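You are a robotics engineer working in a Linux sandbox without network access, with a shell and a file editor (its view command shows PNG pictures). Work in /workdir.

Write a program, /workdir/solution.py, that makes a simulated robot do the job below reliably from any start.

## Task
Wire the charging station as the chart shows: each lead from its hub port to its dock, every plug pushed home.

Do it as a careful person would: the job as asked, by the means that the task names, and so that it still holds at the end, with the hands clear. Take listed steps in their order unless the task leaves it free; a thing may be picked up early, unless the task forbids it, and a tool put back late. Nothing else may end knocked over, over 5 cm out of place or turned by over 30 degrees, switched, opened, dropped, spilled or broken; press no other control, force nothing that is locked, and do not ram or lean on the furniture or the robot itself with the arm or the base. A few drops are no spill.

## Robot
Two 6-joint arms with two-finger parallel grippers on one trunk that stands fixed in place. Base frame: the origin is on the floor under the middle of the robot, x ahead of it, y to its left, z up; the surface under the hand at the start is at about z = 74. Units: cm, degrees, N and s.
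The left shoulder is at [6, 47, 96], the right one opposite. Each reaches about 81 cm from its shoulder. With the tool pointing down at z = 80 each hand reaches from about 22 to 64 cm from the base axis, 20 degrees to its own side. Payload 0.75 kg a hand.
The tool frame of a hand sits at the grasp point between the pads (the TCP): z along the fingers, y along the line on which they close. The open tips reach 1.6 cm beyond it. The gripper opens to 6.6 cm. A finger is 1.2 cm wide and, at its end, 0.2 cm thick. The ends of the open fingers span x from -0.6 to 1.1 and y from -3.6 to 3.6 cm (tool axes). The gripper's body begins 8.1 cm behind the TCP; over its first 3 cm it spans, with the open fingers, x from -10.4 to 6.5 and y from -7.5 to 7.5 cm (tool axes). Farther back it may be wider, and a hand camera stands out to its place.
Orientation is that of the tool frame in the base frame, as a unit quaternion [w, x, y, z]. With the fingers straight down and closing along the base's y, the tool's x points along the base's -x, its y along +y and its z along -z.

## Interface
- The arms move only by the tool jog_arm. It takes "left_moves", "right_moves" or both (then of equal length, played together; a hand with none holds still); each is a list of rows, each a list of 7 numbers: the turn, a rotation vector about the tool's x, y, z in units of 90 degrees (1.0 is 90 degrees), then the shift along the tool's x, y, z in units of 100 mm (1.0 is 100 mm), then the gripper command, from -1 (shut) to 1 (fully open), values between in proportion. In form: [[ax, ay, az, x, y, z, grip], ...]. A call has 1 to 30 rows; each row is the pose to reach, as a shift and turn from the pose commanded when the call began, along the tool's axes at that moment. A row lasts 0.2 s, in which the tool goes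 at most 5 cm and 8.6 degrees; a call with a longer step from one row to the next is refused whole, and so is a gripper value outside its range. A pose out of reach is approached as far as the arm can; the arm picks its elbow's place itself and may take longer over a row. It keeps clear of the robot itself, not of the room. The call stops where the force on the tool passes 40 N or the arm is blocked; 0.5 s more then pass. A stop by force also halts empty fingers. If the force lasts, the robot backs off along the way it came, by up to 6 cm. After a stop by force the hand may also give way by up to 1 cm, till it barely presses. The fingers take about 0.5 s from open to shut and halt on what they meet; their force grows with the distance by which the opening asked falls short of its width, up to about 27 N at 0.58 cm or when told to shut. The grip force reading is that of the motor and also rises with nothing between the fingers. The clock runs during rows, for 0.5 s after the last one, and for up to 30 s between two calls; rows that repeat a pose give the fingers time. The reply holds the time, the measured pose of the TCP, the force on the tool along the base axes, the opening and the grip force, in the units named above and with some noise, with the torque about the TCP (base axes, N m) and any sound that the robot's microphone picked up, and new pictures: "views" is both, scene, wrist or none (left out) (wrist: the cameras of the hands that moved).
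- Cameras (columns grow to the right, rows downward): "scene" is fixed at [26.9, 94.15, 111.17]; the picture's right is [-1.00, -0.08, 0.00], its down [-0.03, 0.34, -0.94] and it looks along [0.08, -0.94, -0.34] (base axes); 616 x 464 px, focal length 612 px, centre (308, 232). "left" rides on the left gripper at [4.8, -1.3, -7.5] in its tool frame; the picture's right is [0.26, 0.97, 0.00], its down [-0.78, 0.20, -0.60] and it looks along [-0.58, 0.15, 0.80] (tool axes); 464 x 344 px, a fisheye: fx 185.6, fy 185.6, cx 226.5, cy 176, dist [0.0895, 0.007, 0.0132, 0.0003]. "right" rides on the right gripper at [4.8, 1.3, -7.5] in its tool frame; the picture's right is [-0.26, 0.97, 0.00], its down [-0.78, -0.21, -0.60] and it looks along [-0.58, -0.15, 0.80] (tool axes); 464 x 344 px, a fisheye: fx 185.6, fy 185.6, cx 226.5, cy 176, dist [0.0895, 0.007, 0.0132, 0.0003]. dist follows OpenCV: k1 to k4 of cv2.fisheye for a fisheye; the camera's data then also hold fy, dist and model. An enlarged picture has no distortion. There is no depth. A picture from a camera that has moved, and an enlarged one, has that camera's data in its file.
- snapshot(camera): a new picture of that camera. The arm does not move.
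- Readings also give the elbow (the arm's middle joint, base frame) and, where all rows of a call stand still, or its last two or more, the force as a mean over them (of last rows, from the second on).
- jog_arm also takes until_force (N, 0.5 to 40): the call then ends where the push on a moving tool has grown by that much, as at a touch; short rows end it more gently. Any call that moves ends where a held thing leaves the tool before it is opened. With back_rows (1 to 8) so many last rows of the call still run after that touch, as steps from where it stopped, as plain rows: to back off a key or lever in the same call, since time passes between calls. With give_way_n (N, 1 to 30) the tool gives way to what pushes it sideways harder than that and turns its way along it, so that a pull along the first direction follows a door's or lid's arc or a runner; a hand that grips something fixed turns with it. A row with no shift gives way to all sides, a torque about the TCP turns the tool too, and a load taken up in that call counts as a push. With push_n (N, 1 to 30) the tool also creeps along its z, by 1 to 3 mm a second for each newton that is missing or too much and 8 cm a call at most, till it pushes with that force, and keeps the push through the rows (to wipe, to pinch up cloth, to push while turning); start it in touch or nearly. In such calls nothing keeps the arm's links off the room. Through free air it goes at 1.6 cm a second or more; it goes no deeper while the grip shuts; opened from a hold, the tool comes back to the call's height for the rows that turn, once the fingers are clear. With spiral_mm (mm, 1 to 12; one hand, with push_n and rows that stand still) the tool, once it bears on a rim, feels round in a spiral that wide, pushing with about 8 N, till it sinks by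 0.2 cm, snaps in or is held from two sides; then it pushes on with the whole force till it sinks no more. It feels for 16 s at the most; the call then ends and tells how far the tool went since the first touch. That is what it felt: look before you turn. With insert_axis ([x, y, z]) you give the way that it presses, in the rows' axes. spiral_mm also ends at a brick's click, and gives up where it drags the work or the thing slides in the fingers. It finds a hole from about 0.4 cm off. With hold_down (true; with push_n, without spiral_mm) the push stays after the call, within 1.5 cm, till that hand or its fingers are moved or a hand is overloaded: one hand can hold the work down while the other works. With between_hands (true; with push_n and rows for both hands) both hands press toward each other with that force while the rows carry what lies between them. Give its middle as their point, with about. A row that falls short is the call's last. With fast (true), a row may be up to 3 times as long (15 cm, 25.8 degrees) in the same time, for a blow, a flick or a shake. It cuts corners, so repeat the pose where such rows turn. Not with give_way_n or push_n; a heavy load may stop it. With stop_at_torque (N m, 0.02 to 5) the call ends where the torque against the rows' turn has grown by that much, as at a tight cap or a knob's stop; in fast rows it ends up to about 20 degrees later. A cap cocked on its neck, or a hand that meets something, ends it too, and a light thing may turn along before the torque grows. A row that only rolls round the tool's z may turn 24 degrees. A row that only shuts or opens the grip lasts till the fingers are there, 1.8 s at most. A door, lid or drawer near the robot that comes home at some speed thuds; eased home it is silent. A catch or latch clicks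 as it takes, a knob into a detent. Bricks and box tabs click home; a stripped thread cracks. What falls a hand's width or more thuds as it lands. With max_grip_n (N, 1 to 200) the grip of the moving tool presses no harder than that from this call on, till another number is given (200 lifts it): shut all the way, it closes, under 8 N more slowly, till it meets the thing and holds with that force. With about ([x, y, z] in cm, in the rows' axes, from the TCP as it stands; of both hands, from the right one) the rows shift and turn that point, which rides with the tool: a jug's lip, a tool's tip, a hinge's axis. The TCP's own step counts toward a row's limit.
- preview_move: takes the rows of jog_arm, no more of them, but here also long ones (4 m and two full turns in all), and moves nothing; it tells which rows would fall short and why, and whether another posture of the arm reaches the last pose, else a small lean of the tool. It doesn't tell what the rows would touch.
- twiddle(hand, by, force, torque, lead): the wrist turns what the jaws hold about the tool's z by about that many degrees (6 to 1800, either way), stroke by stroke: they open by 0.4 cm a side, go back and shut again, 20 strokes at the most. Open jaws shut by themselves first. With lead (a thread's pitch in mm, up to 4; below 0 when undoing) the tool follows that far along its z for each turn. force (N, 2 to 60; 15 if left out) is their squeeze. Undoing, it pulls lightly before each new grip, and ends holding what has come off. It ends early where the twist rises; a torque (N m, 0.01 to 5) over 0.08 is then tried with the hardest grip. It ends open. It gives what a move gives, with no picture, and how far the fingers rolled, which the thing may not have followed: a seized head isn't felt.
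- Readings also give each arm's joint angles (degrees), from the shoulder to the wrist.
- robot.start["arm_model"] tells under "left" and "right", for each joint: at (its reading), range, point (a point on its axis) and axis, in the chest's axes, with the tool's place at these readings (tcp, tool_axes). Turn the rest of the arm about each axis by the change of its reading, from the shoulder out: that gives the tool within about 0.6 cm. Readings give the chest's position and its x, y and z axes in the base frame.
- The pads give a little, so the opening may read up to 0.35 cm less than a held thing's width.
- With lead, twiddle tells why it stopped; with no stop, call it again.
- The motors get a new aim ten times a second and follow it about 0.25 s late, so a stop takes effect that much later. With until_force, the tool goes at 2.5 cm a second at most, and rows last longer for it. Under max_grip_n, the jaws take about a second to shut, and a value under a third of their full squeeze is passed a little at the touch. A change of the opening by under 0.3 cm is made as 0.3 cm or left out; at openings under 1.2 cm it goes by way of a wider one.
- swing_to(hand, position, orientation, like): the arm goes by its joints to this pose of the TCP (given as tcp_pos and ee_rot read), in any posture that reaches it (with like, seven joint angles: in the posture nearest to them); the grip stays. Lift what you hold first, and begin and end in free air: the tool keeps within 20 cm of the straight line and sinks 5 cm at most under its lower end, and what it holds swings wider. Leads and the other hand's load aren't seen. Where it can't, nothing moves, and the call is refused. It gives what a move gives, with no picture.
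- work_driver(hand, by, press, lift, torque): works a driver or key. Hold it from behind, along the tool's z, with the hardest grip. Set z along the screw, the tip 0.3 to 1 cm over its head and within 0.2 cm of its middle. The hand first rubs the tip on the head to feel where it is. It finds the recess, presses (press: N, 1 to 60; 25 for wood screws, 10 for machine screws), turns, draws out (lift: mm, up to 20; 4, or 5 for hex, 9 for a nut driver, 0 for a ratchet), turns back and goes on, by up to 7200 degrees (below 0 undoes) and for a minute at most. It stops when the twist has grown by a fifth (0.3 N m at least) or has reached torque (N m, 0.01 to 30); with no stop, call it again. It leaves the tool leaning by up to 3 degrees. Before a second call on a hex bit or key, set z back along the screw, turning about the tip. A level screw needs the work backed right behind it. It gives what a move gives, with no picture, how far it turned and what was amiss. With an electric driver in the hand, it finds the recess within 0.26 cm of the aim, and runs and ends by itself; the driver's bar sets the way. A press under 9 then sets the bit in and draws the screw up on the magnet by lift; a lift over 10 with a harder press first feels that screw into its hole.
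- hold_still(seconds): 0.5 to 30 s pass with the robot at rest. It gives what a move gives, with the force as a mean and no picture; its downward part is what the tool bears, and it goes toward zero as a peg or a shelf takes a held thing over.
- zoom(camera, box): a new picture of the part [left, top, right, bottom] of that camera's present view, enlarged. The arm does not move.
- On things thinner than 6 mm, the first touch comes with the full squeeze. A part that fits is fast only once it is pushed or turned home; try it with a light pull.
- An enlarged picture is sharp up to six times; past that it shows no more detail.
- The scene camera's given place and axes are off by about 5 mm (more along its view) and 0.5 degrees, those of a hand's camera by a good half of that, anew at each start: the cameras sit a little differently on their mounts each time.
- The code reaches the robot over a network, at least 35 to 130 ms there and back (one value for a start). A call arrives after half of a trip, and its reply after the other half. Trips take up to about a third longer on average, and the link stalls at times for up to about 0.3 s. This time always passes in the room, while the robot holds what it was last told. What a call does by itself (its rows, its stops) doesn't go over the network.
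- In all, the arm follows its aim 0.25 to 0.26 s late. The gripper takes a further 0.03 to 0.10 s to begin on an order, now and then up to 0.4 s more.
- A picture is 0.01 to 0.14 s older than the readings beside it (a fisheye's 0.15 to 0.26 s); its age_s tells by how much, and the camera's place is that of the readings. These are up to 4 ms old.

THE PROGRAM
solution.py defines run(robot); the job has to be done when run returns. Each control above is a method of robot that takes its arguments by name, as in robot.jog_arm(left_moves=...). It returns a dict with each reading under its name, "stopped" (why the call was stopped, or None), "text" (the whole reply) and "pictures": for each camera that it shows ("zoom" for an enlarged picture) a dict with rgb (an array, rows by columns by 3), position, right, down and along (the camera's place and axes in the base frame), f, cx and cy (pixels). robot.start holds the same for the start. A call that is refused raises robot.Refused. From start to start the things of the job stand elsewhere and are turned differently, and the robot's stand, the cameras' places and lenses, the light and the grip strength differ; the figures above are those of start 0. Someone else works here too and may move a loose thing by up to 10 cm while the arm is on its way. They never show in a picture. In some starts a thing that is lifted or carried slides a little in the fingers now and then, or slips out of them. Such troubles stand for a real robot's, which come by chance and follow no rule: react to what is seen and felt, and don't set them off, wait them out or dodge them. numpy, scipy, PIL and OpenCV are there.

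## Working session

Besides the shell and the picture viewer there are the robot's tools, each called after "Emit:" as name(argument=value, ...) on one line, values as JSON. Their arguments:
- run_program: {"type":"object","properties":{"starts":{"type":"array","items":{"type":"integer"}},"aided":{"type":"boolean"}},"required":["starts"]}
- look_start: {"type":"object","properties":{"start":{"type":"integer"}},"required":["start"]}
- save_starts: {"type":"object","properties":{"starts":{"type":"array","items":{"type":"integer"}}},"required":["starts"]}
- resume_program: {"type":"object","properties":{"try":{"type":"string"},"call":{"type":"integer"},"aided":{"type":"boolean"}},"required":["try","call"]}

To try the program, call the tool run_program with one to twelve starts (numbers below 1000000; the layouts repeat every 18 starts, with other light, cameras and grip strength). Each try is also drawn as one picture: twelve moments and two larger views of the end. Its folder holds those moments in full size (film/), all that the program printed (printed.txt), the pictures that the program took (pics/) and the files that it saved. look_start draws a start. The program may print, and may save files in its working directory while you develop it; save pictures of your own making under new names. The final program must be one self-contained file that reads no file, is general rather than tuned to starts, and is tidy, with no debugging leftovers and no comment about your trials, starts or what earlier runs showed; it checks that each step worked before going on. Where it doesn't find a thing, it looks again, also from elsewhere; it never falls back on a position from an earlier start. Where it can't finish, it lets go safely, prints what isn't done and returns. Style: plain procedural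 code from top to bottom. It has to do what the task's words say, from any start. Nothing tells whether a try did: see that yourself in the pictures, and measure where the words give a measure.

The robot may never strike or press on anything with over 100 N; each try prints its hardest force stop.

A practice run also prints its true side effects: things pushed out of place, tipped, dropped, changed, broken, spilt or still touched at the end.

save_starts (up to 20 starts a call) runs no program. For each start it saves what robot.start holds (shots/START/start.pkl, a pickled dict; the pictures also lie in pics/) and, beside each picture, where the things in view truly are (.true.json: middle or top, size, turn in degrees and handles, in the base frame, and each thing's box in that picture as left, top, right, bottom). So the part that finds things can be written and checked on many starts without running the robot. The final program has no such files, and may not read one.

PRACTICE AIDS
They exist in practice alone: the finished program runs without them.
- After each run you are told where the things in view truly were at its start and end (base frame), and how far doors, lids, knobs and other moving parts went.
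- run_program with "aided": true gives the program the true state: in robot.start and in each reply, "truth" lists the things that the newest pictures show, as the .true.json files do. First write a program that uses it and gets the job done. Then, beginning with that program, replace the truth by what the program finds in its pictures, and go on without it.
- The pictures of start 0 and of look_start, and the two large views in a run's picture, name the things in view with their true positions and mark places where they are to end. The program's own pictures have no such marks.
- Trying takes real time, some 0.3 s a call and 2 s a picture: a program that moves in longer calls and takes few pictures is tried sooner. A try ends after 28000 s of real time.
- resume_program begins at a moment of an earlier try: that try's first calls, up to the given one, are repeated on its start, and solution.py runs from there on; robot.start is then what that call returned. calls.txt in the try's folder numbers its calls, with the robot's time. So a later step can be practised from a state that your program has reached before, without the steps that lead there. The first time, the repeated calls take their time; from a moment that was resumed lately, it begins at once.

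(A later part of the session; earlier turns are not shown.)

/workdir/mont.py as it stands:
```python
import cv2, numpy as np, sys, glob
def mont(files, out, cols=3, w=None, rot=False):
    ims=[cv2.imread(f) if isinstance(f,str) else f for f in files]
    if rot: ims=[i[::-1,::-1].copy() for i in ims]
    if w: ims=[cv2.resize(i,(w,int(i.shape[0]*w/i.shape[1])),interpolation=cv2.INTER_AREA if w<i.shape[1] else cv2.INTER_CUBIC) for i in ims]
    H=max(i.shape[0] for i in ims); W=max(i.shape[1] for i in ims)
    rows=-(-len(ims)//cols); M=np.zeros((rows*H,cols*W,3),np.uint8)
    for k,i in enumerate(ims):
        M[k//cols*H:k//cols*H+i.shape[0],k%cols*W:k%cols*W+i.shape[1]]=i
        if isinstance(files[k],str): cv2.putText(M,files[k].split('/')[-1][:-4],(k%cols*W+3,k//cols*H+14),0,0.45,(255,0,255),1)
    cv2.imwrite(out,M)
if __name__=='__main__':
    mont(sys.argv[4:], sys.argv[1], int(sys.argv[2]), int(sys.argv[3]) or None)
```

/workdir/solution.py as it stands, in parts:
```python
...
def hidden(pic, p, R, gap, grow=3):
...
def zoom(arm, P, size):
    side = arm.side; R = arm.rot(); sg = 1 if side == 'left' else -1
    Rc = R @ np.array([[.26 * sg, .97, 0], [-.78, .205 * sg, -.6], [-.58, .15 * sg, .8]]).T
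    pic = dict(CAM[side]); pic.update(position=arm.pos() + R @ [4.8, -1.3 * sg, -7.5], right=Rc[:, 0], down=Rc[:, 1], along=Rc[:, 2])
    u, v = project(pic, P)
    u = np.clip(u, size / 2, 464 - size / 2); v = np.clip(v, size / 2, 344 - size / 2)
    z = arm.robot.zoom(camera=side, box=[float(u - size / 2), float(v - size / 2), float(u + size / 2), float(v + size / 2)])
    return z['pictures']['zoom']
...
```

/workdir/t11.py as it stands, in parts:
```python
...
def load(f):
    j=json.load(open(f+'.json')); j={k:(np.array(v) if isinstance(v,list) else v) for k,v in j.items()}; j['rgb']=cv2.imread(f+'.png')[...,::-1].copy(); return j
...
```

View /workdir/v/a.png

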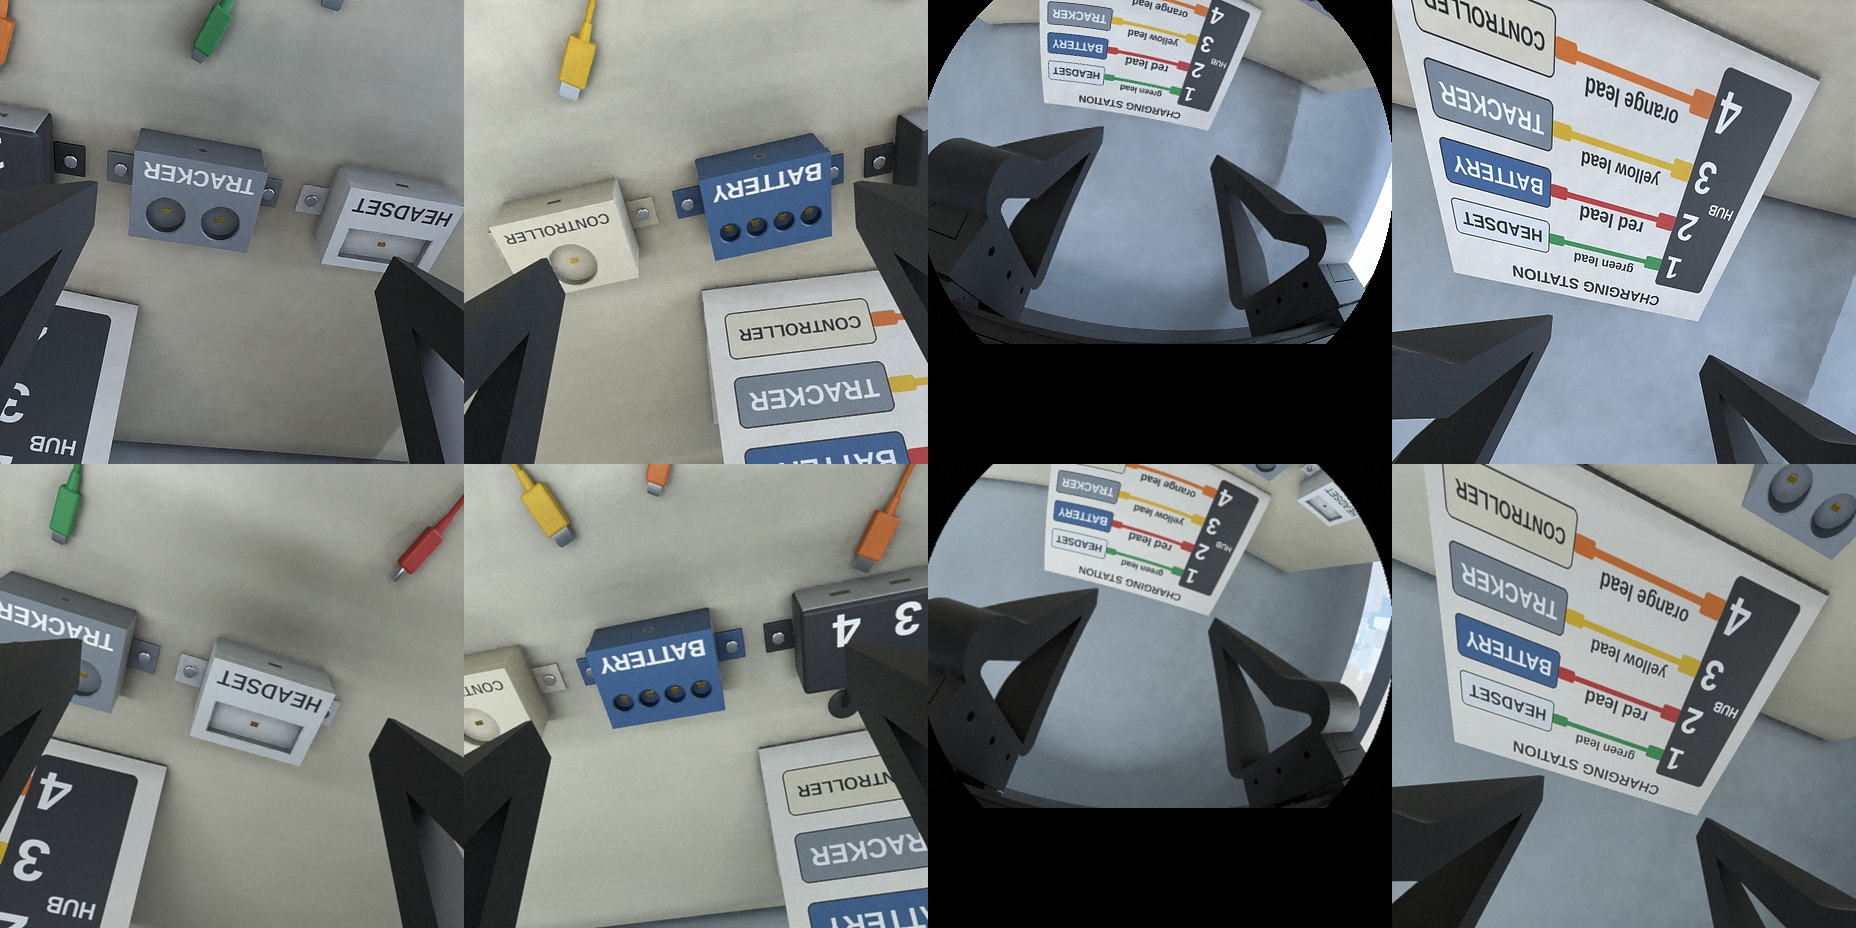

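```bash
mkdir -p /workdir/src && cd /workdir && cat > src/p1.py <<'EOF'
"""Wire the charging station as its chart shows.

The hand cameras find the hub, the docks and the chart. Each plug is then picked off the table,
lined up with its port by eye and pushed home. Lengths are in cm, angles in degrees, forces in N.
"""
from types import SimpleNamespace

import cv2
import numpy as np
from scipy.ndimage import gaussian_filter, gaussian_filter1d, map_coordinates
from scipy.optimize import least_squares, linear_sum_assignment
from scipy.spatial.transform import Rotation

TABLE = 74.0
UP = np.array([0.0, 0.0, 1.0])

# The arm: its links, and for each joint the half width of its friction band, the usual offset
# of that band from the command, and its stiffness in N m per degree.
UPPER_ARM, FOREARM, HAND_LENGTH, CRANK = 30.594, 30.0, 20.0, 11.31
FRICTION = np.array([0.15, 0.78, 0.28, 0.22, 0.15, 0.15])
SAG = np.array([0.0, 0.68, 0.0, 0.0, 0.3, 0.0])
STIFFNESS = np.array([1.47, 4.6, 3.8, 1.17, 5.0, 0.15])
FULL_GAP = 6.6
# The hull of a finger in the tool frame, with y counted from its pad.
FINGER = np.array([(0.5, 0, 1.6), (-0.5, 0, 1.6), (0.5, 0.25, 1.6), (-0.5, 0.25, 1.6),
                   (-3, 0.7, -5.5), (-3, 3, -5.5), (2.3, 0.55, -3.9), (2.1, 2.7, -3.7),
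                   (2.8, 0.75, -5.5), (2.8, 3, -5.5), (2.4, 0.75, -6.6), (2.4, 3, -6.6)])

# A plug's frame sits at the front of its body, with x toward the tip. Bodies are length, width
# and height; ports are half width and half height.
BODY = dict(wide=(2.8, 1.7, 1.0), slim=(2.8, 1.3, 0.9), barrel=(2.9, 1.2, 1.2))
TIP = dict(wide=1.0, slim=0.8, barrel=1.0)
PORT = dict(wide=(0.663, 0.289), slim=(0.48, 0.181), barrel=(0.325, 0.325))
PORT_HEIGHT = 2.4
HUB_PORTS = (6.0, 2.0, -2.0, -6.0)

# For each lead its hue, and the mix of red, green and blue that sets it off from grey.
HUE = dict(red=356.0, orange=22.0, yellow=48.0, green=142.0)
TINT = dict(red=(1, -0.7, -0.3), orange=(1, -0.3, -0.7), yellow=(0.6, 0.4, -1), green=(-0.8, 1, -0.2))


class Setback(Exception):
    """A step did not work out; the hands are cleared and it may be tried again."""


# ---------------------------------------------------------------- geometry

def turn(axes, angles):
    return Rotation.from_euler(axes, angles, degrees=True).as_matrix()


def rotvec(R):
    return Rotation.from_matrix(R).as_rotvec(degrees=True)


def from_rotvec(v):
    return Rotation.from_rotvec(v, degrees=True).as_matrix()


def heading_of(R):
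    return np.degrees(np.arctan2(R[1, 0], R[0, 0]))


def tool_axes(pitch, heading=0.0):
    """The tool pointing down, with the fingers tipped forward by pitch."""
    return turn('ZY', [heading, 180 - pitch])


def blend(start, end, share):
    (p0, R0), (p1, R1) = start, end
    return p0 + (p1 - p0) * share, R0 @ from_rotvec(rotvec(R0.T @ R1) * share)


def unit(v):
    return v / (np.linalg.norm(v, axis=-1, keepdims=True) + 1e-9)


# ---------------------------------------------------------------- arms

def joints_for(hand, p, R):
    wrist = p - HAND_LENGTH * R[:, 2] - hand.shoulder
    elbow = np.arccos(np.clip((wrist @ wrist - UPPER_ARM ** 2 - FOREARM ** 2) / (2 * UPPER_ARM * FOREARM), -1, 1))
    lift = (np.arctan2(np.hypot(wrist[0], wrist[1]), wrist[2])
            - np.arctan2(FOREARM * np.sin(elbow), UPPER_ARM + FOREARM * np.cos(elbow)))
    waist, lift, elbow = np.degrees([np.arctan2(wrist[1], wrist[0]), lift, elbow])
    rest = Rotation.from_matrix(turn('ZY', [waist, lift + elbow]).T @ R).as_euler('ZYZ', degrees=True)
    return np.r_[waist, lift - CRANK, elbow + CRANK, rest]


def pose_for(hand, q):
    forearm = turn('ZY', [q[0], q[1] + q[2]])
    R = forearm @ turn('ZYZ', q[3:])
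    upper_arm = turn('ZY', [q[0], q[1] + CRANK])
    return hand.shoulder + UPPER_ARM * upper_arm[:, 2] + FOREARM * forearm[:, 2] + HAND_LENGTH * R[:, 2], R


def leeway(hand, p, R):
    """Roughly how many degrees the arm has left at this pose before a limit or a straight wrist."""
    q = joints_for(hand, np.asarray(p, float), R @ hand.lean.T)
    return min(70 - q[1], (q[2] - 20) / 2, 170 - q[2], (120 - abs(q[3])) / 3,
               (q[4] - 10) / 2, (122 - q[4]) / 2, (170 - abs(q[5])) / 2)


def joint_bend(hand, q, force):
    """By how much each joint gives way under a force on the tool."""
    p = pose_for(hand, q)[0]
    levers = np.array([pose_for(hand, q + step)[0] - p for step in 0.01 * np.eye(6)]) / 0.01
    return np.degrees(levers @ force) / 100 / STIFFNESS


def take_reading(hand, reply):
    w, x, y, z = reply[hand.side + '_ee_rot']
    hand.pos = np.array(reply[hand.side + '_tcp_pos'], float)
    hand.read = Rotation.from_quat([x, y, z, w]).as_matrix()
    hand.gap = reply[hand.side + '_finger_gap']
    hand.squeeze = reply[hand.side + '_gripper_force']


def new_hand(robot, side):
    """The state of one hand. Its tool is truly turned by lean from where it is read, and its
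    camera truly sits off by mount; both are measured from pictures."""
    shoulder = np.add(robot.start['chest position'], robot.start['arm_model'][side]['point'][1])
    hand = SimpleNamespace(robot=robot, side=side, sign=1 if side == 'left' else -1, shoulder=shoulder,
                           opening=FULL_GAP, sag=SAG.copy(), lean=np.eye(3), mount=np.zeros(3), snapped=False)
    take_reading(hand, robot.start)
    hand.aim = hand.pos, hand.read
    hand.lens = robot.start['pictures'][side]
    hand.camera_at = hand.read.T @ (hand.lens['position'] - hand.pos)
    hand.camera_axes = hand.read.T @ axes_of(hand.lens)
    return hand


def true_axes(hand):
    return hand.read @ hand.lean


def play(hand, poses):
    """Send these poses as rows. A stop raises a Setback."""
    p0, R0 = hand.aim
    grip = 2 * hand.opening / FULL_GAP - 1
    rows = [[*(rotvec(R0.T @ R) / 90), *(R0.T @ (p - p0) / 10), grip] for p, R in poses]
    reply = hand.robot.jog_arm(**{hand.side + '_moves': np.array(rows).tolist()}, views='none')
    take_reading(hand, reply)
    hand.snapped |= 'snap' in reply['text']
    hand.aim = (hand.pos, hand.read) if 'now the measured' in reply['text'] else poses[-1]
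    trace(hand, reply)  #D
    if reply['stopped']:
        raise Setback(reply['stopped'])


def path_to(hand, goal, step):
    """Poses from the present command to the goal: straight, or by the joints if the wrist would flip."""
    angle = np.linalg.norm(rotvec(hand.aim[1].T @ goal[1]))
    count = int(max(np.linalg.norm(goal[0] - hand.aim[0]) / step, angle / 7.5)) + 1
    poses = [blend(hand.aim, goal, (k + 1) / count) for k in range(count)]
    q = np.array([joints_for(hand, *pose) for pose in [hand.aim] + poses])
    if np.abs(np.diff(q, axis=0)).max() < 25 and q[:, 4].min() > min(12, q[0, 4], q[-1, 4]) - 1:
        return poses
    count = int(np.abs(q[-1] - q[0]).sum() / 7) + 1
    count = max(count, int(np.abs(q[-1, :3] - q[0, :3]).sum() / 3) + 1)
    return [pose_for(hand, q[0] + (q[-1] - q[0]) * (k + 1) / count) for k in range(count)]


def go(hand, p, R, step=4.0, rest=0, push=None):
    """Bring the tool to a pose. Each joint is aimed past its friction, whose band is learned on
    the way. With push, a force, the arm is also tensed so that it presses with that force."""
    goal = np.asarray(p, float), R @ hand.lean.T
    start, end = joints_for(hand, hand.pos, hand.read), joints_for(hand, *goal)
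    span = max(np.linalg.norm(goal[0] - hand.pos), np.linalg.norm(rotvec(hand.read.T @ goal[1])) / 3)
    last_leg = end - joints_for(hand, *blend(goal, (hand.pos, hand.read), min(1, 4 / (span + 1e-6))))
    if push is None:
        aim = np.where(np.abs(end - start) < 0.06, joints_for(hand, *hand.aim),
                       end - hand.sag + np.sign(last_leg) * FRICTION)
    else:
        along = joints_for(hand, goal[0] + 0.1 * unit(push), goal[1]) - end
        aim = end - hand.sag + np.sign(along) * FRICTION + joint_bend(hand, end, push)
    poses = path_to(hand, pose_for(hand, aim), step)
    poses += poses[-1:] * rest
    for k in range(0, len(poses), 30):
        play(hand, poses[k:k + 30])
    if push is None:
        reached = joints_for(hand, hand.pos, hand.read)
        offset = reached - joints_for(hand, *hand.aim)
        moved = (np.abs(reached - start) > 0.15) & (np.abs(last_leg) > 0.1)
        hand.sag = np.where(moved, 0.4 * hand.sag + 0.6 * (offset + np.sign(last_leg) * FRICTION),
                            np.clip(hand.sag, offset - FRICTION, offset + FRICTION)).clip(-2, 2)


def set_fingers(hand, opening):
    hand.opening = opening
    play(hand, [hand.aim] * 3)


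# ---------------------------------------------------------------- cameras

def axes_of(camera):
    u, _, vt = np.linalg.svd(np.column_stack([camera['right'], camera['down'], camera['along']]))
    return u @ vt


def fisheye_radius(angle, dist):
    return angle * np.polyval([*dist[::-1], 1], angle ** 2)


def project(pic, points):
    v = (np.asarray(points, float) - pic.at) @ pic.axes
    if pic.dist is None:
        scale = 1 / np.maximum(v[..., 2], 0.1)
    else:
        radius = np.hypot(v[..., 0], v[..., 1]) + 1e-9
        scale = fisheye_radius(np.arctan2(radius, v[..., 2]), pic.dist) / radius
    return pic.centre + pic.f * scale[..., None] * v[..., :2]


def rays(pic, pixels):
    v = (np.asarray(pixels, float) - pic.centre) / pic.f
    radius = np.linalg.norm(v, axis=-1, keepdims=True) + 1e-9
    if pic.dist is None:
        angle = np.arctan(radius)
    else:
        angles = np.linspace(0, 1.6, 800)
        angle = np.interp(radius, fisheye_radius(angles, pic.dist), angles)
    return np.concatenate([np.sin(angle) * v / radius, np.cos(angle)], -1) @ pic.axes.T


def sample(image, pixels, outside=0):
    pixels = pixels.astype(np.float32)
    return cv2.remap(image.astype(np.float32), pixels[..., 0], pixels[..., 1], cv2.INTER_LINEAR,
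                     borderValue=(outside,) * 3)


def camera_model(hand, lens, at, axes):
    """A camera that is read at this place, put where it truly is."""
    fix = true_axes(hand) @ hand.read.T
    return SimpleNamespace(at=hand.pos + fix @ (at - hand.pos) + true_axes(hand) @ hand.mount, axes=fix @ axes,
                           f=lens['f'], centre=np.array([lens['cx'], lens['cy']]),
                           dist=lens['dist'] if lens.get('model') == 'fisheye' else None)


def finger_corners(hand, side):
    return (FINGER + [0, hand.gap / 2, 0]) * [1, side, 1]


def develop(hand, shot):
    """A picture with its true camera, its colours balanced, and masks of the leads and the fingers."""
    pic = camera_model(hand, shot, shot['position'], axes_of(shot))
    pic.raw = shot['rgb'].astype(np.float32)
    some = pic.raw[::4, ::4].reshape(-1, 3)
    grey = some[(some.max(1) > 70) & (some.max(1) < 250) & (np.ptp(some, axis=1) < 0.3 * some.max(1))]
    cast = np.median(grey / grey.mean(1, keepdims=True), 0) if len(grey) > 100 else np.ones(3, np.float32)
    pic.rgb = pic.raw / cast
    hue, saturation, value = cv2.split(cv2.cvtColor(cv2.GaussianBlur(pic.rgb, (0, 0), 0.8) / 255, cv2.COLOR_RGB2HSV))
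    chroma = saturation * value
    apart = {colour: np.abs((hue - h + 180) % 360 - 180) for colour, h in HUE.items()}
    nearest = np.min(list(apart.values()), 0)
    pic.lead = {}
    for colour in HUE:
        mask = (apart[colour] <= nearest) & (nearest < 35) & (saturation > 0.33) & (chroma > 0.07)
        pic.lead[colour] = mask & (chroma > 0.42 * np.percentile(chroma[mask], 75)) if mask.any() else mask
    pic.finger = {}
    for side in (-1, 1):
        corners = project(pic, hand.pos + finger_corners(hand, side) @ true_axes(hand).T)
        pic.finger[side] = np.zeros(hue.shape, np.uint8)
        cv2.fillConvexPoly(pic.finger[side], cv2.convexHull(corners.clip(-5000, 5000).astype(np.int32)), 1)
    leads = (np.any(list(pic.lead.values()), 0) & (chroma > 0.18)).astype(np.uint8)
    leads = cv2.morphologyEx(leads, cv2.MORPH_OPEN, np.ones((3, 3), np.uint8))
    pic.hidden = cv2.dilate(leads | pic.finger[-1] | pic.finger[1], np.ones((7, 7), np.uint8))
    keep(hand, shot, pic)  #D
    return pic


def wide_view(hand):
    reply = hand.robot.snapshot(camera=hand.side)
    take_reading(hand, reply)
    return develop(hand, reply['pictures'][hand.side])


def close_view(hand, point, size):
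    """An enlarged picture of a square of that many pixels round a point."""
    camera = camera_model(hand, hand.lens, hand.pos + hand.read @ hand.camera_at, hand.read @ hand.camera_axes)
    limit = np.array(hand.lens['rgb'].shape[1::-1]) - size
    corner = np.clip(project(camera, point) - size / 2, 0, limit)
    reply = hand.robot.zoom(camera=hand.side, box=np.r_[corner, corner + size].tolist())
    take_reading(hand, reply)
    return develop(hand, reply['pictures']['zoom'])


EOF
cat > src/p2.py <<'EOF'
# ---------------------------------------------------------------- fitting edge models

def chain(points, facing, dark=0):
    """Edges through these points, each as start, end, the way its face looks, and whether
    the dark side is known (1 or -1 for the side)."""
    return [[*a, *b, *facing, dark] for a, b in zip(points, points[1:])]


def port_edges(kind, y=0.0):
    w, h = PORT[kind]
    if kind == 'barrel':
        rim = [(1.023 * w * np.cos(a), 1.023 * h * np.sin(a)) for a in np.linspace(0, 2 * np.pi, 13)]
    else:
        rim = [(-w, -h), (w, -h), (w, h), (-w, h), (-w, -h)]
    return chain([(0, y + a, b) for a, b in rim], (-1, 0, 0), -1)


def box_edges(kind):
    """The hub (kind 'wide') or a dock, seen from the middle of its ports, with x into the box."""
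    front = (-1, 0, 0)
    if kind == 'wide':
        edges = chain([(0.09, -8.44, -2.23), (0.09, 8.44, -2.23)], front)
        edges += chain([(0.09, -8.8, -1.93), (0.09, -8.8, 1.62), (0.09, 8.8, 1.62), (0.09, 8.8, -1.93)], front)
        edges += chain([(6.59, -8.44, 1.57), (6.59, 8.44, 1.57)], UP)
        for y in (-8.94, 8.94):
            edges += chain([(0.6, y, 1.57), (6.1, y, 1.57)], UP)
        for y in HUB_PORTS:
            edges += port_edges(kind, y)
        return np.array(edges)
    edges = chain([(0.15, -4.2, -2.5), (0.15, 4.2, -2.5)], front)
    edges += chain([(0.07, -4.5, 0.91), (0.07, 4.5, 0.91)], front)
    edges += chain([(x, y, 1.76) for x, y in [(0.07, -4.5), (0.07, 4.5), (6.64, 4.5), (6.64, -4.5), (0.07, -4.5)]], UP)
    for y in (-4.48, 4.48):
        edges += chain([(0.12, y, -2.3), (0.07, y, 1.76)], front)
    return np.array(edges + port_edges(kind))


def visible_pieces(pic, edges, p, R):
    """Cut the edges that face the camera into pieces of some 14 pixels: starts, ends, dark sides."""
    eye = (pic.at - p) @ R
    pieces = []
    for edge in edges:
        a, b, facing = edge[:3], edge[3:6], edge[6:9]
        if unit(eye - (a + b) / 2) @ facing > 0.15:
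            length = max(np.linalg.norm(project(pic, p + R @ a) - project(pic, p + R @ b)), 6)
            cuts = np.linspace(1.5 / length, 1 - 1.5 / length, int(np.clip(round(length / 14), 1, 60)) + 1)
            pieces += [[*(a + (b - a) * s), *(a + (b - a) * t), edge[9]] for s, t in zip(cuts, cuts[1:])]
    pieces = np.reshape(pieces, (-1, 7))
    return pieces[:, :3], pieces[:, 3:6], pieces[:, 6]


def find_steps(pic, a, b, dark, reach):
    """Look across each piece for a step in colour: its pixel, the way across, and its strength."""
    normal = unit((b - a) @ [[0, 1], [-1, 0]])
    offsets = np.arange(-reach - 3, reach + 3.01, 0.5)
    along = a[:, None] + (b - a)[:, None] * ((np.arange(8) + 0.5) / 8)[:, None]
    grid = along[:, :, None] + normal[:, None, None] * offsets[:, None]
    profile = sample(pic.raw, grid.reshape(-1, len(offsets), 2)).reshape(len(a), 8, -1, 3).mean(1)
    slope = 2 * gaussian_filter1d(profile, 1.6 if reach < 5 else 2.4, axis=1, order=1)[:, 5:-5]
    offsets, known = offsets[5:-5], dark[:, None] != 0
    size = np.where(known, np.maximum(slope.sum(2) * dark[:, None] / 3 ** 0.5, 0), np.linalg.norm(slope, axis=2))
    peak = (size >= np.roll(size, 1, 1)) & (size >= np.roll(size, -1, 1))
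    merit = np.where(known, size, np.minimum(size, 10)) * np.exp(-0.5 * (offsets / reach) ** 2) * peak
    k = merit.argmax(1).clip(1, len(offsets) - 2)
    before, top, after = (size[np.arange(len(a)), k + d] for d in (-1, 0, 1))
    shift = offsets[k] + 0.25 * np.clip((before - after) / np.minimum(before - 2 * top + after, -1e-6), -1, 1)
    pixels = (a + b) / 2 + normal * shift[:, None]
    inside = ((pixels > 5) & (pixels < np.array(pic.raw.shape[1::-1]) - 6)).all(1)
    return pixels, normal, top * inside


def fit_edges(pic, edges, p0, R0, reaches, stay=(0.26, 0.3)):
    """Fit an edge model to a picture, held to its first guess by stay (pixels per degree and per cm).
    Gives its pose and the share of its edges that were found."""
    def pose(x):
        return p0 + x[3:], from_rotvec(x[:3]) @ R0

    def misfit(x):
        p, R = pose(x)
        across = ((project(pic, p + (a + b) / 2 @ R.T) - pixels) * normal).sum(1)
        return np.r_[across * weight, x * np.repeat(stay, 3)]

    x = np.zeros(6)
    for reach in reaches:
        p, R = pose(x)
        a, b, dark = visible_pieces(pic, edges, p, R)
        if len(a) < 6:
            return p0, R0, 0.0
        pixels, normal, strength = find_steps(pic, project(pic, p + a @ R.T), project(pic, p + b @ R.T), dark, reach)
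        strength = strength * (sample(pic.hidden, pixels[None])[0] == 0)
        weight = np.clip((strength - 0.5) / 2, 0, 1) * np.where(dark != 0, 1.5, 1)
        x = least_squares(misfit, x, loss='cauchy', f_scale=reach / 5, x_scale=[3, 3, 3, 1, 1, 1], max_nfev=25).x
    found = (np.abs(misfit(x)[:-6]) < weight) * np.minimum(weight, 1)
    draw_edges(pic, edges, *pose(x), pixels, found)  #D
    return *pose(x), np.average(found, weights=1 + 3 * np.abs(dark))


def calibrate_camera(hand):
    """Find where the camera sits from where the open fingertips appear."""
    R = true_axes(hand)
    pic = close_view(hand, hand.pos + 1.2 * R[:, 2], 180)
    pic.hidden[:] = 0
    edges = []
    for side in (-1, 1):
        corners = finger_corners(hand, side)
        ring = cv2.convexHull(project(pic, hand.pos + corners @ R.T).astype(np.float32), returnPoints=False)[:, 0]
        for a, b in zip(corners[ring], corners[np.roll(ring, -1)]):
            if max(a[2], b[2]) > 1:
                ends = [c if c[2] > 1 else d + 1.2 * unit(c - d) for c, d in ((a, b), (b, a))]
                edges += chain(ends, unit(hand.camera_at - a), -1)
    p, _, score = fit_edges(pic, np.array(edges), hand.pos, R, (30, 20, 12, 6, 3), stay=(30, 1))
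    shift = R.T @ (hand.pos - p)
    note('mount', hand.side, (hand.mount + shift).round(2), round(score, 2))  #D
    if score < 0.6 or np.linalg.norm(shift) > 1.2:
        return False
    hand.mount += shift
    return True


# ---------------------------------------------------------------- hub and docks

def edge_maps(pic):
    """For each of twelve directions, how near each pixel is to an edge that runs across it."""
    smooth = cv2.GaussianBlur(pic.raw, (0, 0), 1.2)
    gx, gy = cv2.Sobel(smooth, -1, 1, 0) / 8, cv2.Sobel(smooth, -1, 0, 1) / 8
    xx, yy, xy = (gx * gx).sum(2), (gy * gy).sum(2), (gx * gy).sum(2)
    strength = np.clip((np.sqrt(xx + yy) - 0.7) / 2, 0, 1) * (1 - pic.hidden)
    angle = np.arctan2(2 * xy, xx - yy)
    disc = cv2.getStructuringElement(cv2.MORPH_ELLIPSE, (7, 7))
    maps = [strength * np.clip(4 * np.cos(angle - k * np.pi / 6) - 3, 0, 1) for k in range(12)]
    return np.array([cv2.GaussianBlur(cv2.dilate(cv2.GaussianBlur(m, (0, 0), 1.2), disc), (0, 0), 1.5) for m in maps])


def find_port(pic, p, R, kind, radius):
    """The darkest port-shaped patch on a box's face within radius of p, and how clear it is."""
    steps = np.arange(-int((radius + 1.2) * 30), int((radius + 1.2) * 30) + 1) / 30
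    y, z = np.meshgrid(steps, steps)
    pixels = project(pic, p + y[..., None] * R[:, 1] + z[..., None] * R[:, 2])
    face = sample(cv2.GaussianBlur(pic.raw, (0, 0), 0.7), pixels).mean(2)
    seen = (sample(pic.hidden, pixels, 1) == 0).astype(np.float32)
    a, b = np.meshgrid(np.arange(-33, 34) / 30, np.arange(-33, 34) / 30)
    w, h = PORT[kind]
    outside = np.hypot(a, b) - w if kind == 'barrel' else np.maximum(np.abs(a) - w, np.abs(b) - h)

    def statistics(region):
        kernel = region.astype(np.float32) / region.sum()
        share = cv2.filter2D(seen, -1, kernel) + 1e-6
        mean = cv2.filter2D(face * seen, -1, kernel) / share
        return mean, np.maximum(cv2.filter2D(face * face * seen, -1, kernel) / share - mean ** 2, 0), share

    hole, hole_spread, hole_share = statistics(outside < -0.03)
    rim, rim_spread, rim_share = statistics((outside > 0.06) & (outside < 0.3))
    clear = (rim - hole) / np.sqrt(rim_spread + 0.3 * hole_spread + 3)
    clear *= (hole_share > 0.6) & (rim_share > 0.5) & (np.hypot(y, z) < radius)
    best = np.unravel_index(clear.argmax(), clear.shape)
    return p + y[best] * R[:, 1] + z[best] * R[:, 2], clear[best]


def find_boxes(pic, kind, centre, half_depth, half_width, most):
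    """Try a box's edges at all places round centre; gives the best fits as (score, position, axes)."""
    maps, edges = edge_maps(pic), box_edges(kind)
    places = centre + np.stack(np.meshgrid(np.arange(-half_depth, half_depth, 0.3), np.arange(-half_width, half_width, 0.3),
                                           [-1.0, 0.0, 1.0]), -1).reshape(-1, 3)
    guesses = []
    for heading in (-10, -5, 0, 5, 10):
        R = turn('z', heading)
        a, b, dark = visible_pieces(pic, edges, centre, R)
        run = project(pic, centre + b @ R.T) - project(pic, centre + a @ R.T)
        way = np.round(np.arctan2(run[:, 1], run[:, 0]) * 12 / np.pi + 6).astype(int) % 12
        pixels = np.round(project(pic, places[:, None] + (a + b) / 2 @ R.T)).astype(int)
        inside = pixels.clip(0, np.array(maps.shape[:0:-1]) - 1)
        hits = maps[way, inside[..., 1], inside[..., 0]] * (inside == pixels).all(2)
        scores = np.average(hits, axis=1, weights=1 + 3 * np.abs(dark))
        guesses += [(scores[k], places[k], R) for k in np.argsort(-scores)[:300]]
    seeds = []
    for _, p, R in sorted(guesses, key=lambda guess: -guess[0]):
        near = [np.linalg.norm(p - q) for q, _ in seeds]
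        if len(seeds) < most and min(near, default=9) > 0.7 and sum(d < 3 for d in near) < 3:
            seeds.append((p, R))
    fits = [fit_edges(pic, edges, p, R, (10, 6, 3, 2)) for p, R in seeds]
    upright = [(score, p, R) for p, R, score in fits if R[2, 2] > 0.97 and abs(p[2] - centre[2]) < 3]
    return sorted(upright, key=lambda fit: -fit[0])


EOF
cat > src/debug.py <<'EOF'
import pickle as _pickle
_LOG = dict(pics=[], n=0)
DRAW = False
def note(*a): print(*a)
def trace(hand, reply):
    _LOG['t'] = reply['t']; hand.force = np.array(reply[hand.side + '_contact_force'])
    extra = [s[:140] for s in reply['text'].split('chest axes')[-1].split('\n')[1:] if s.strip() and 'so far' not in s]
    if extra: print('   >>', reply['t'], extra)
def keep(hand, shot, pic):
    pic.n = _LOG['n']; _LOG['n'] += 1
    pic.state = dict(side=hand.side, pos=hand.pos, read=hand.read, gap=hand.gap, lean=hand.lean.copy(), mount=hand.mount.copy())
    _LOG['pics'].append(pic.state)
def draw_edges(pic, edges, p, R, pixels, found):
    im = pic.raw[..., ::-1].astype(np.uint8).copy()
    for e in edges:
        a, b = project(pic, p + e[:6].reshape(2, 3) @ R.T).clip(-3000, 3000)
        cv2.line(im, tuple((a * 16).round().astype(int)), tuple((b * 16).round().astype(int)), (0, 255, 0), 1, cv2.LINE_AA, 4)
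    for m, g in zip(pixels, found): cv2.circle(im, tuple(m.clip(-3000, 3000).round().astype(int)), 2, (255, 0, 0) if g > .3 else (0, 0, 255), -1)
    pic.drawn = im
def draw_points(pic, pixels, misfit):
    im = getattr(pic, 'drawn', pic.raw[..., ::-1].astype(np.uint8)).copy()
    for q, e in zip(pixels, misfit): cv2.circle(im, tuple(int(round(a)) for a in q), 1, (0, 0, 0) if e == 0 else (255, 255, 0) if abs(e) < 0.02 else (255, 0, 255), -1)
    pic.drawn = im
def show(pic, tag):
    cv2.imwrite(f'd{pic.n:03d}_{tag}.jpg', getattr(pic, 'drawn', pic.raw[..., ::-1].astype(np.uint8)))
def save_log(**more):
    _LOG.update(more); _pickle.dump(_LOG, open('log.pkl', 'wb'))
EOF
cat > build.py <<'EOF'
# python3 build.py [final] : src/p*.py -> solution.py (with debug hooks unless final); dev.py always has the hooks
import sys, glob
text = ''.join(open(f).read() for f in sorted(glob.glob('/workdir/src/p?.py')))
dev = text + '\n' + open('/workdir/src/debug.py').read()
open('/workdir/dev.py', 'w').write(dev)
if 'final' in sys.argv:
    dev = ''.join(l for l in text.splitlines(True) if not l.rstrip().endswith('#D'))
for extra in sys.argv[1:]:
    if extra.endswith('.py'): dev += open(extra).read()
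open('/workdir/solution.py', 'w').write(dev)
EOF
cat > off.py <<'EOF'
from dev import *
import pickle, glob, json, time, re
from mont import mont
class Fake:
    def __init__(s, start): s.start = start
def L(s): return pickle.load(open(glob.glob(f'runs/0[01][09]_start{s}/log.pkl')[0],'rb'))
def hand_for(s, side):
    r = Fake(pickle.load(open(f'shots/{s % 18}/start.pkl','rb'))); return new_hand(r, side)
def use(hand, reply):
    hand.robot.zoom = lambda **k: reply; take_reading(hand, reply)
    return develop(hand, reply['pictures'].get('zoom') or reply['pictures'][hand.side])
EOF
python3 build.py && cat > u1.py <<'EOF'
from off import *
import dev
ims=[]
old=dev.fit_edges
def fe(pic,*a,**k):
    r=old(pic,*a,**k); ims.append(pic.drawn); return r
dev.fit_edges=fe
for s in range(18):
    l=L(s)
    for side in ('left','right'):
        h=hand_for(s,side); z=l[('fing',side)]
        if 'pictures' not in z: print(z.keys()); raise SystemExit
        use(h,z); print(s,end=' '); calibrate_camera(h)
mont(ims[:12],'v/a.png',4,464)
EOF
python3 u1.py
```

```text
Traceback (most recent call last):
  File "/workdir/u1.py", line 13, in <module>
    use(h,z); print(s,end=' '); calibrate_camera(h)
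    ~~~^^^^^
  File "/workdir/off.py", line 10, in use
    hand.robot.zoom = lambda **k: reply; take_reading(hand, reply)
                                         ~~~~~~~~~~~~^^^^^^^^^^^^^
  File "/workdir/dev.py", line 112, in take_reading
    w, x, y, z = reply[hand.side + '_ee_rot']
                 ~~~~~^^^^^^^^^^^^^^^^^^^^^^^
KeyError: 'left_ee_rot'
```

```bash
cd /workdir && python3 -c "
from off import *
l=L(0)
for k in l: print(k, list(l[k].keys())[:12])
print(l[('fing','left')]['pictures']['zoom'].keys() if 'pictures' in l[('fing','left')] else '')
"; tail -40 runs/009_start0/solution.py
```

```text
leads ['stopped', 'text', 't', 'left_tcp_pos', 'left_ee_rot', 'left_contact_force', 'left_mean force', 'left_moment', 'left_finger_gap', 'left_gripper_force', 'left_joint angles', 'left_elbow']
('fing', 'left') ['stopped', 'text', '2.54 times; it has an f, cx and cy of its own', 'pictures']
('fing', 'right') ['stopped', 'text', '2.54 times; it has an f, cx and cy of its own', 'pictures']
('row', 0) ['stopped', 'text', 't', 'left_tcp_pos', 'left_ee_rot', 'left_contact_force', 'left_mean force', 'left_moment', 'left_finger_gap', 'left_gripper_force', 'left_joint angles', 'left_elbow']
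('rowz', 0, 'left') ['stopped', 'text', '1.78 times; it has an f, cx and cy of its own', 'pictures']
('rowz', 0, 'right') ['stopped', 'text', '1.78 times; it has an f, cx and cy of its own', 'pictures']
('row', 1) ['stopped', 'text', 't', 'left_tcp_pos', 'left_ee_rot', 'left_contact_force', 'left_mean force', 'left_moment', 'left_finger_gap', 'left_gripper_force', 'left_joint angles', 'left_elbow']
('rowz', 1, 'left') ['stopped', 'text', '1.78 times; it has an f, cx and cy of its own', 'pictures']
('rowz', 1, 'right') ['stopped', 'text', '1.78 times; it has an f, cx and cy of its own', 'pictures']
('row', 2) ['stopped', 'text', 't', 'left_tcp_pos', 'left_ee_rot', 'left_contact_force', 'left_mean force', 'left_moment', 'left_finger_gap', 'left_gripper_force', 'left_joint angles', 'left_elbow']
('rowz', 2, 'left') ['stopped', 'text', '1.78 times; it has an f, cx and cy of its own', 'pictures']
('rowz', 2, 'right') ['stopped', 'text', '1.78 times; it has an f, cx and cy of its own', 'pictures']
chart ['stopped', 'text', 't', 'left_tcp_pos', 'left_ee_rot', 'left_contact_force', 'left_mean force', 'left_moment', 'left_finger_gap', 'left_gripper_force', 'left_joint angles', 'left_elbow']
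chartz ['stopped', 'text', '1.34 times; it has an f, cx and cy of its own', 'pictures']
dict_keys(['position', 'right', 'down', 'along', 'f', 'cx', 'cy', 'age_s', 'rgb'])
    return [(np.array(A) + [0 if t else .092, 0, 0], np.array(B) + [0 if t else .092, 0, 0], n, t) for A, B, n, t in E]
def DOCK(kind):
    E = dock_edges([4.5, 6.569, -2.498, 1.759, .911, 0, .48, .181, .325], kind)
    E[0] = ((.08,) + E[0][0][1:], (.08,) + E[0][1][1:]) + E[0][2:]
    return [(np.array(A) + [0 if t else .07, 0, 0], np.array(B) + [0 if t else .07, 0, 0], n, t) for A, B, n, t in E]
FINGER = np.array([(.5, 0, 1.6), (-.5, 0, 1.6), (.5, .25, 1.6), (-.5, .25, 1.6), (-3, .7, -5.5), (-3, 3, -5.5), (2.3, .55, -3.9), (2.1, 2.7, -3.7), (2.8, .75, -5.5), (2.8, 3, -5.5), (2.4, .75, -6.6), (2.4, 3, -6.6)])
def hidden(pic, p, R, gap, grow=3):
    m = np.zeros(pic['rgb'].shape[:2], np.uint8)
    for s in (-1, 1):
        uv = project(pic, p + ((FINGER + [0, gap / 2, 0]) * [1, s, 1] + [.15, .16, -.08]) @ R.T)
        cv2.fillConvexPoly(m, cv2.convexHull(uv.clip(-5000, 5000).astype(np.int32)), 1)
    im = balanced(pic)
    for c in HUES: m |= cv2.morphologyEx(colour_mask(im, c).astype(np.uint8), cv2.MORPH_OPEN, np.ones((3, 3), np.uint8))
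    return cv2.dilate(m, np.ones((2 * grow + 1,) * 2, np.uint8))

def both(L, A, pl, Rl, pr, Rr, **kw):
    rows = {}
    for n in range(1, 28):
        ok = True
        for arm, p, R in ((L, pl, Rl), (A, pr, Rr)):
            q0 = ik(arm.side, arm.p, arm.R); q1 = ik(arm.side, np.array(p, float), R)
            P = [fk(arm.side, q0 + (q1 - q0) * k / n) for k in range(n + 1)]
            ok &= all(np.linalg.norm(a[0] - b[0]) < 4.5 and Rot.from_matrix(a[1].T @ b[1]).magnitude() < 0.135 for a, b in zip(P, P[1:]))
            rows[arm.side + '_moves'] = [list(Rot.from_matrix(arm.R.T @ b).as_rotvec(degrees=True) / 90) + list(arm.R.T @ (a - arm.p) / 10) + [1] for a, b in P[1:] + P[-1:] * 2]
        if ok: break
    r = L.robot.jog_arm(**rows, **kw)
    L.p, L.R, A.p, A.R = np.array(pl, float), Rl, np.array(pr, float), Rr; L.last = A.last = r
    return r
def run(robot):
    L = Arm(robot, 'left'); A = Arm(robot, 'right'); log = {}
    r = log['leads'] = both(L, A, [42, 24, 102], tool_R(0, 3), [42, -20, 102], tool_R(0, 3), views='wrist')
    for s in ('left', 'right'):
        log['fing', s] = robot.zoom(camera=s, box=[147, 70, 307, 230])
    for k, y in enumerate((13, 28, 43)):
        r = log['row', k] = both(L, A, [44, y + 4, 92], tool_R(0, 30 - 5 * k), [44, -y + 4, 92], tool_R(0, 30 - 5 * k), views='wrist' if k == 0 else 'none')
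        for s in ('left', 'right'): log['rowz', k, s] = robot.zoom(camera=s, box=[132, 0, 322, 190])
    r = both(L, A, [42, 24, 102], tool_R(0, 3), [42, -26, 102], tool_R(0, 3), views='none')
    r = log['chart'] = swing(L, [42, 5, 104], tool_R(0, 65), views='wrist')
    log['chartz'] = robot.zoom(camera='left', box=[107, 0, 347, 200])
    pickle.dump(log, open('log.pkl', 'wb'))
```

```bash
cd /workdir && python3 - <<'EOF'
s=open('src/p1.py').read()
s=s.replace("""    reply = hand.robot.snapshot(camera=hand.side)
    take_reading(hand, reply)
    return develop(hand, reply['pictures'][hand.side])""","""    return develop(hand, hand.robot.snapshot(camera=hand.side)['pictures'][hand.side])""")
s=s.replace("""    take_reading(hand, reply)
    return develop(hand, reply['pictures']['zoom'])""","""    return develop(hand, reply['pictures']['zoom'])""")
open('src/p1.py','w').write(s)
s=open('off.py').read()
s=s.replace("def use(hand, reply):","def use(hand, reply, reading=None):").replace("take_reading(hand, reply)","take_reading(hand, reading or reply)")
open('off.py','w').write(s)
s=open('u1.py').read().replace("use(h,z)","use(h,z,l['leads'])"); open('u1.py','w').write(s)
EOF
python3 build.py && python3 u1.py | paste - -
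```

```text
0 mount left [-0.18 -0.34 -0.13] 0.65	0 mount right [-0.12 -0.14  0.1 ] 0.7
1 mount left [-0.55  0.09  0.39] 0.53	1 mount right [-0.54 -0.23  0.46] 0.71
2 mount left [-0.44  0.12  0.07] 0.55	2 mount right [-0.23 -0.    0.22] 0.5
3 mount left [-0.77 -0.14  0.06] 0.65	3 mount right [-0.09 -0.23  0.29] 0.52
4 mount left [-0.49 -0.16  0.24] 0.65	4 mount right [-0.34  0.08 -0.14] 0.65
5 mount left [-0.16  0.47  0.39] 0.43	5 mount right [-0.06  0.24 -0.29] 0.55
6 mount left [-0.65  0.2   0.04] 0.68	6 mount right [-0.29 -0.02  0.03] 0.6
7 mount left [-0.19 -0.08  0.08] 0.55	7 mount right [-0.28  0.15  0.27] 0.7
8 mount left [-0.25 -0.03  0.21] 0.66	8 mount right [-0.5  -0.12  0.24] 0.71
9 mount left [-0.63  0.06  0.13] 0.75	9 mount right [-0.93 -0.05  0.81] 0.67
10 mount left [ 0.09 -0.41 -0.5 ] 0.58	10 mount right [0.15 0.21 0.01] 0.5
11 mount left [-0.62  0.13 -0.22] 0.65	11 mount right [-0.77 -0.19  0.26] 0.67
12 mount left [-0.17 -0.16 -0.54] 0.7	12 mount right [-0.21  0.22 -0.15] 0.7
13 mount left [ 0.14 -0.    0.17] 0.7	13 mount right [-0.01  0.16 -0.13] 0.7
14 mount left [ 0.05 -0.   -0.43] 0.51	14 mount right [-0.02  0.19 -0.4 ] 0.7
15 mount left [-0.47 -0.16 -0.28] 0.6	15 mount right [-0.14  0.33  0.32] 0.65
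16 mount left [-0.3   0.09  0.29] 0.67	16 mount right [-0.18 -0.07 -0.03] 0.7
17 mount left [-0.46  0.07  0.34] 0.52	17 mount right [-0.1  -0.08 -0.01] 0.6
```

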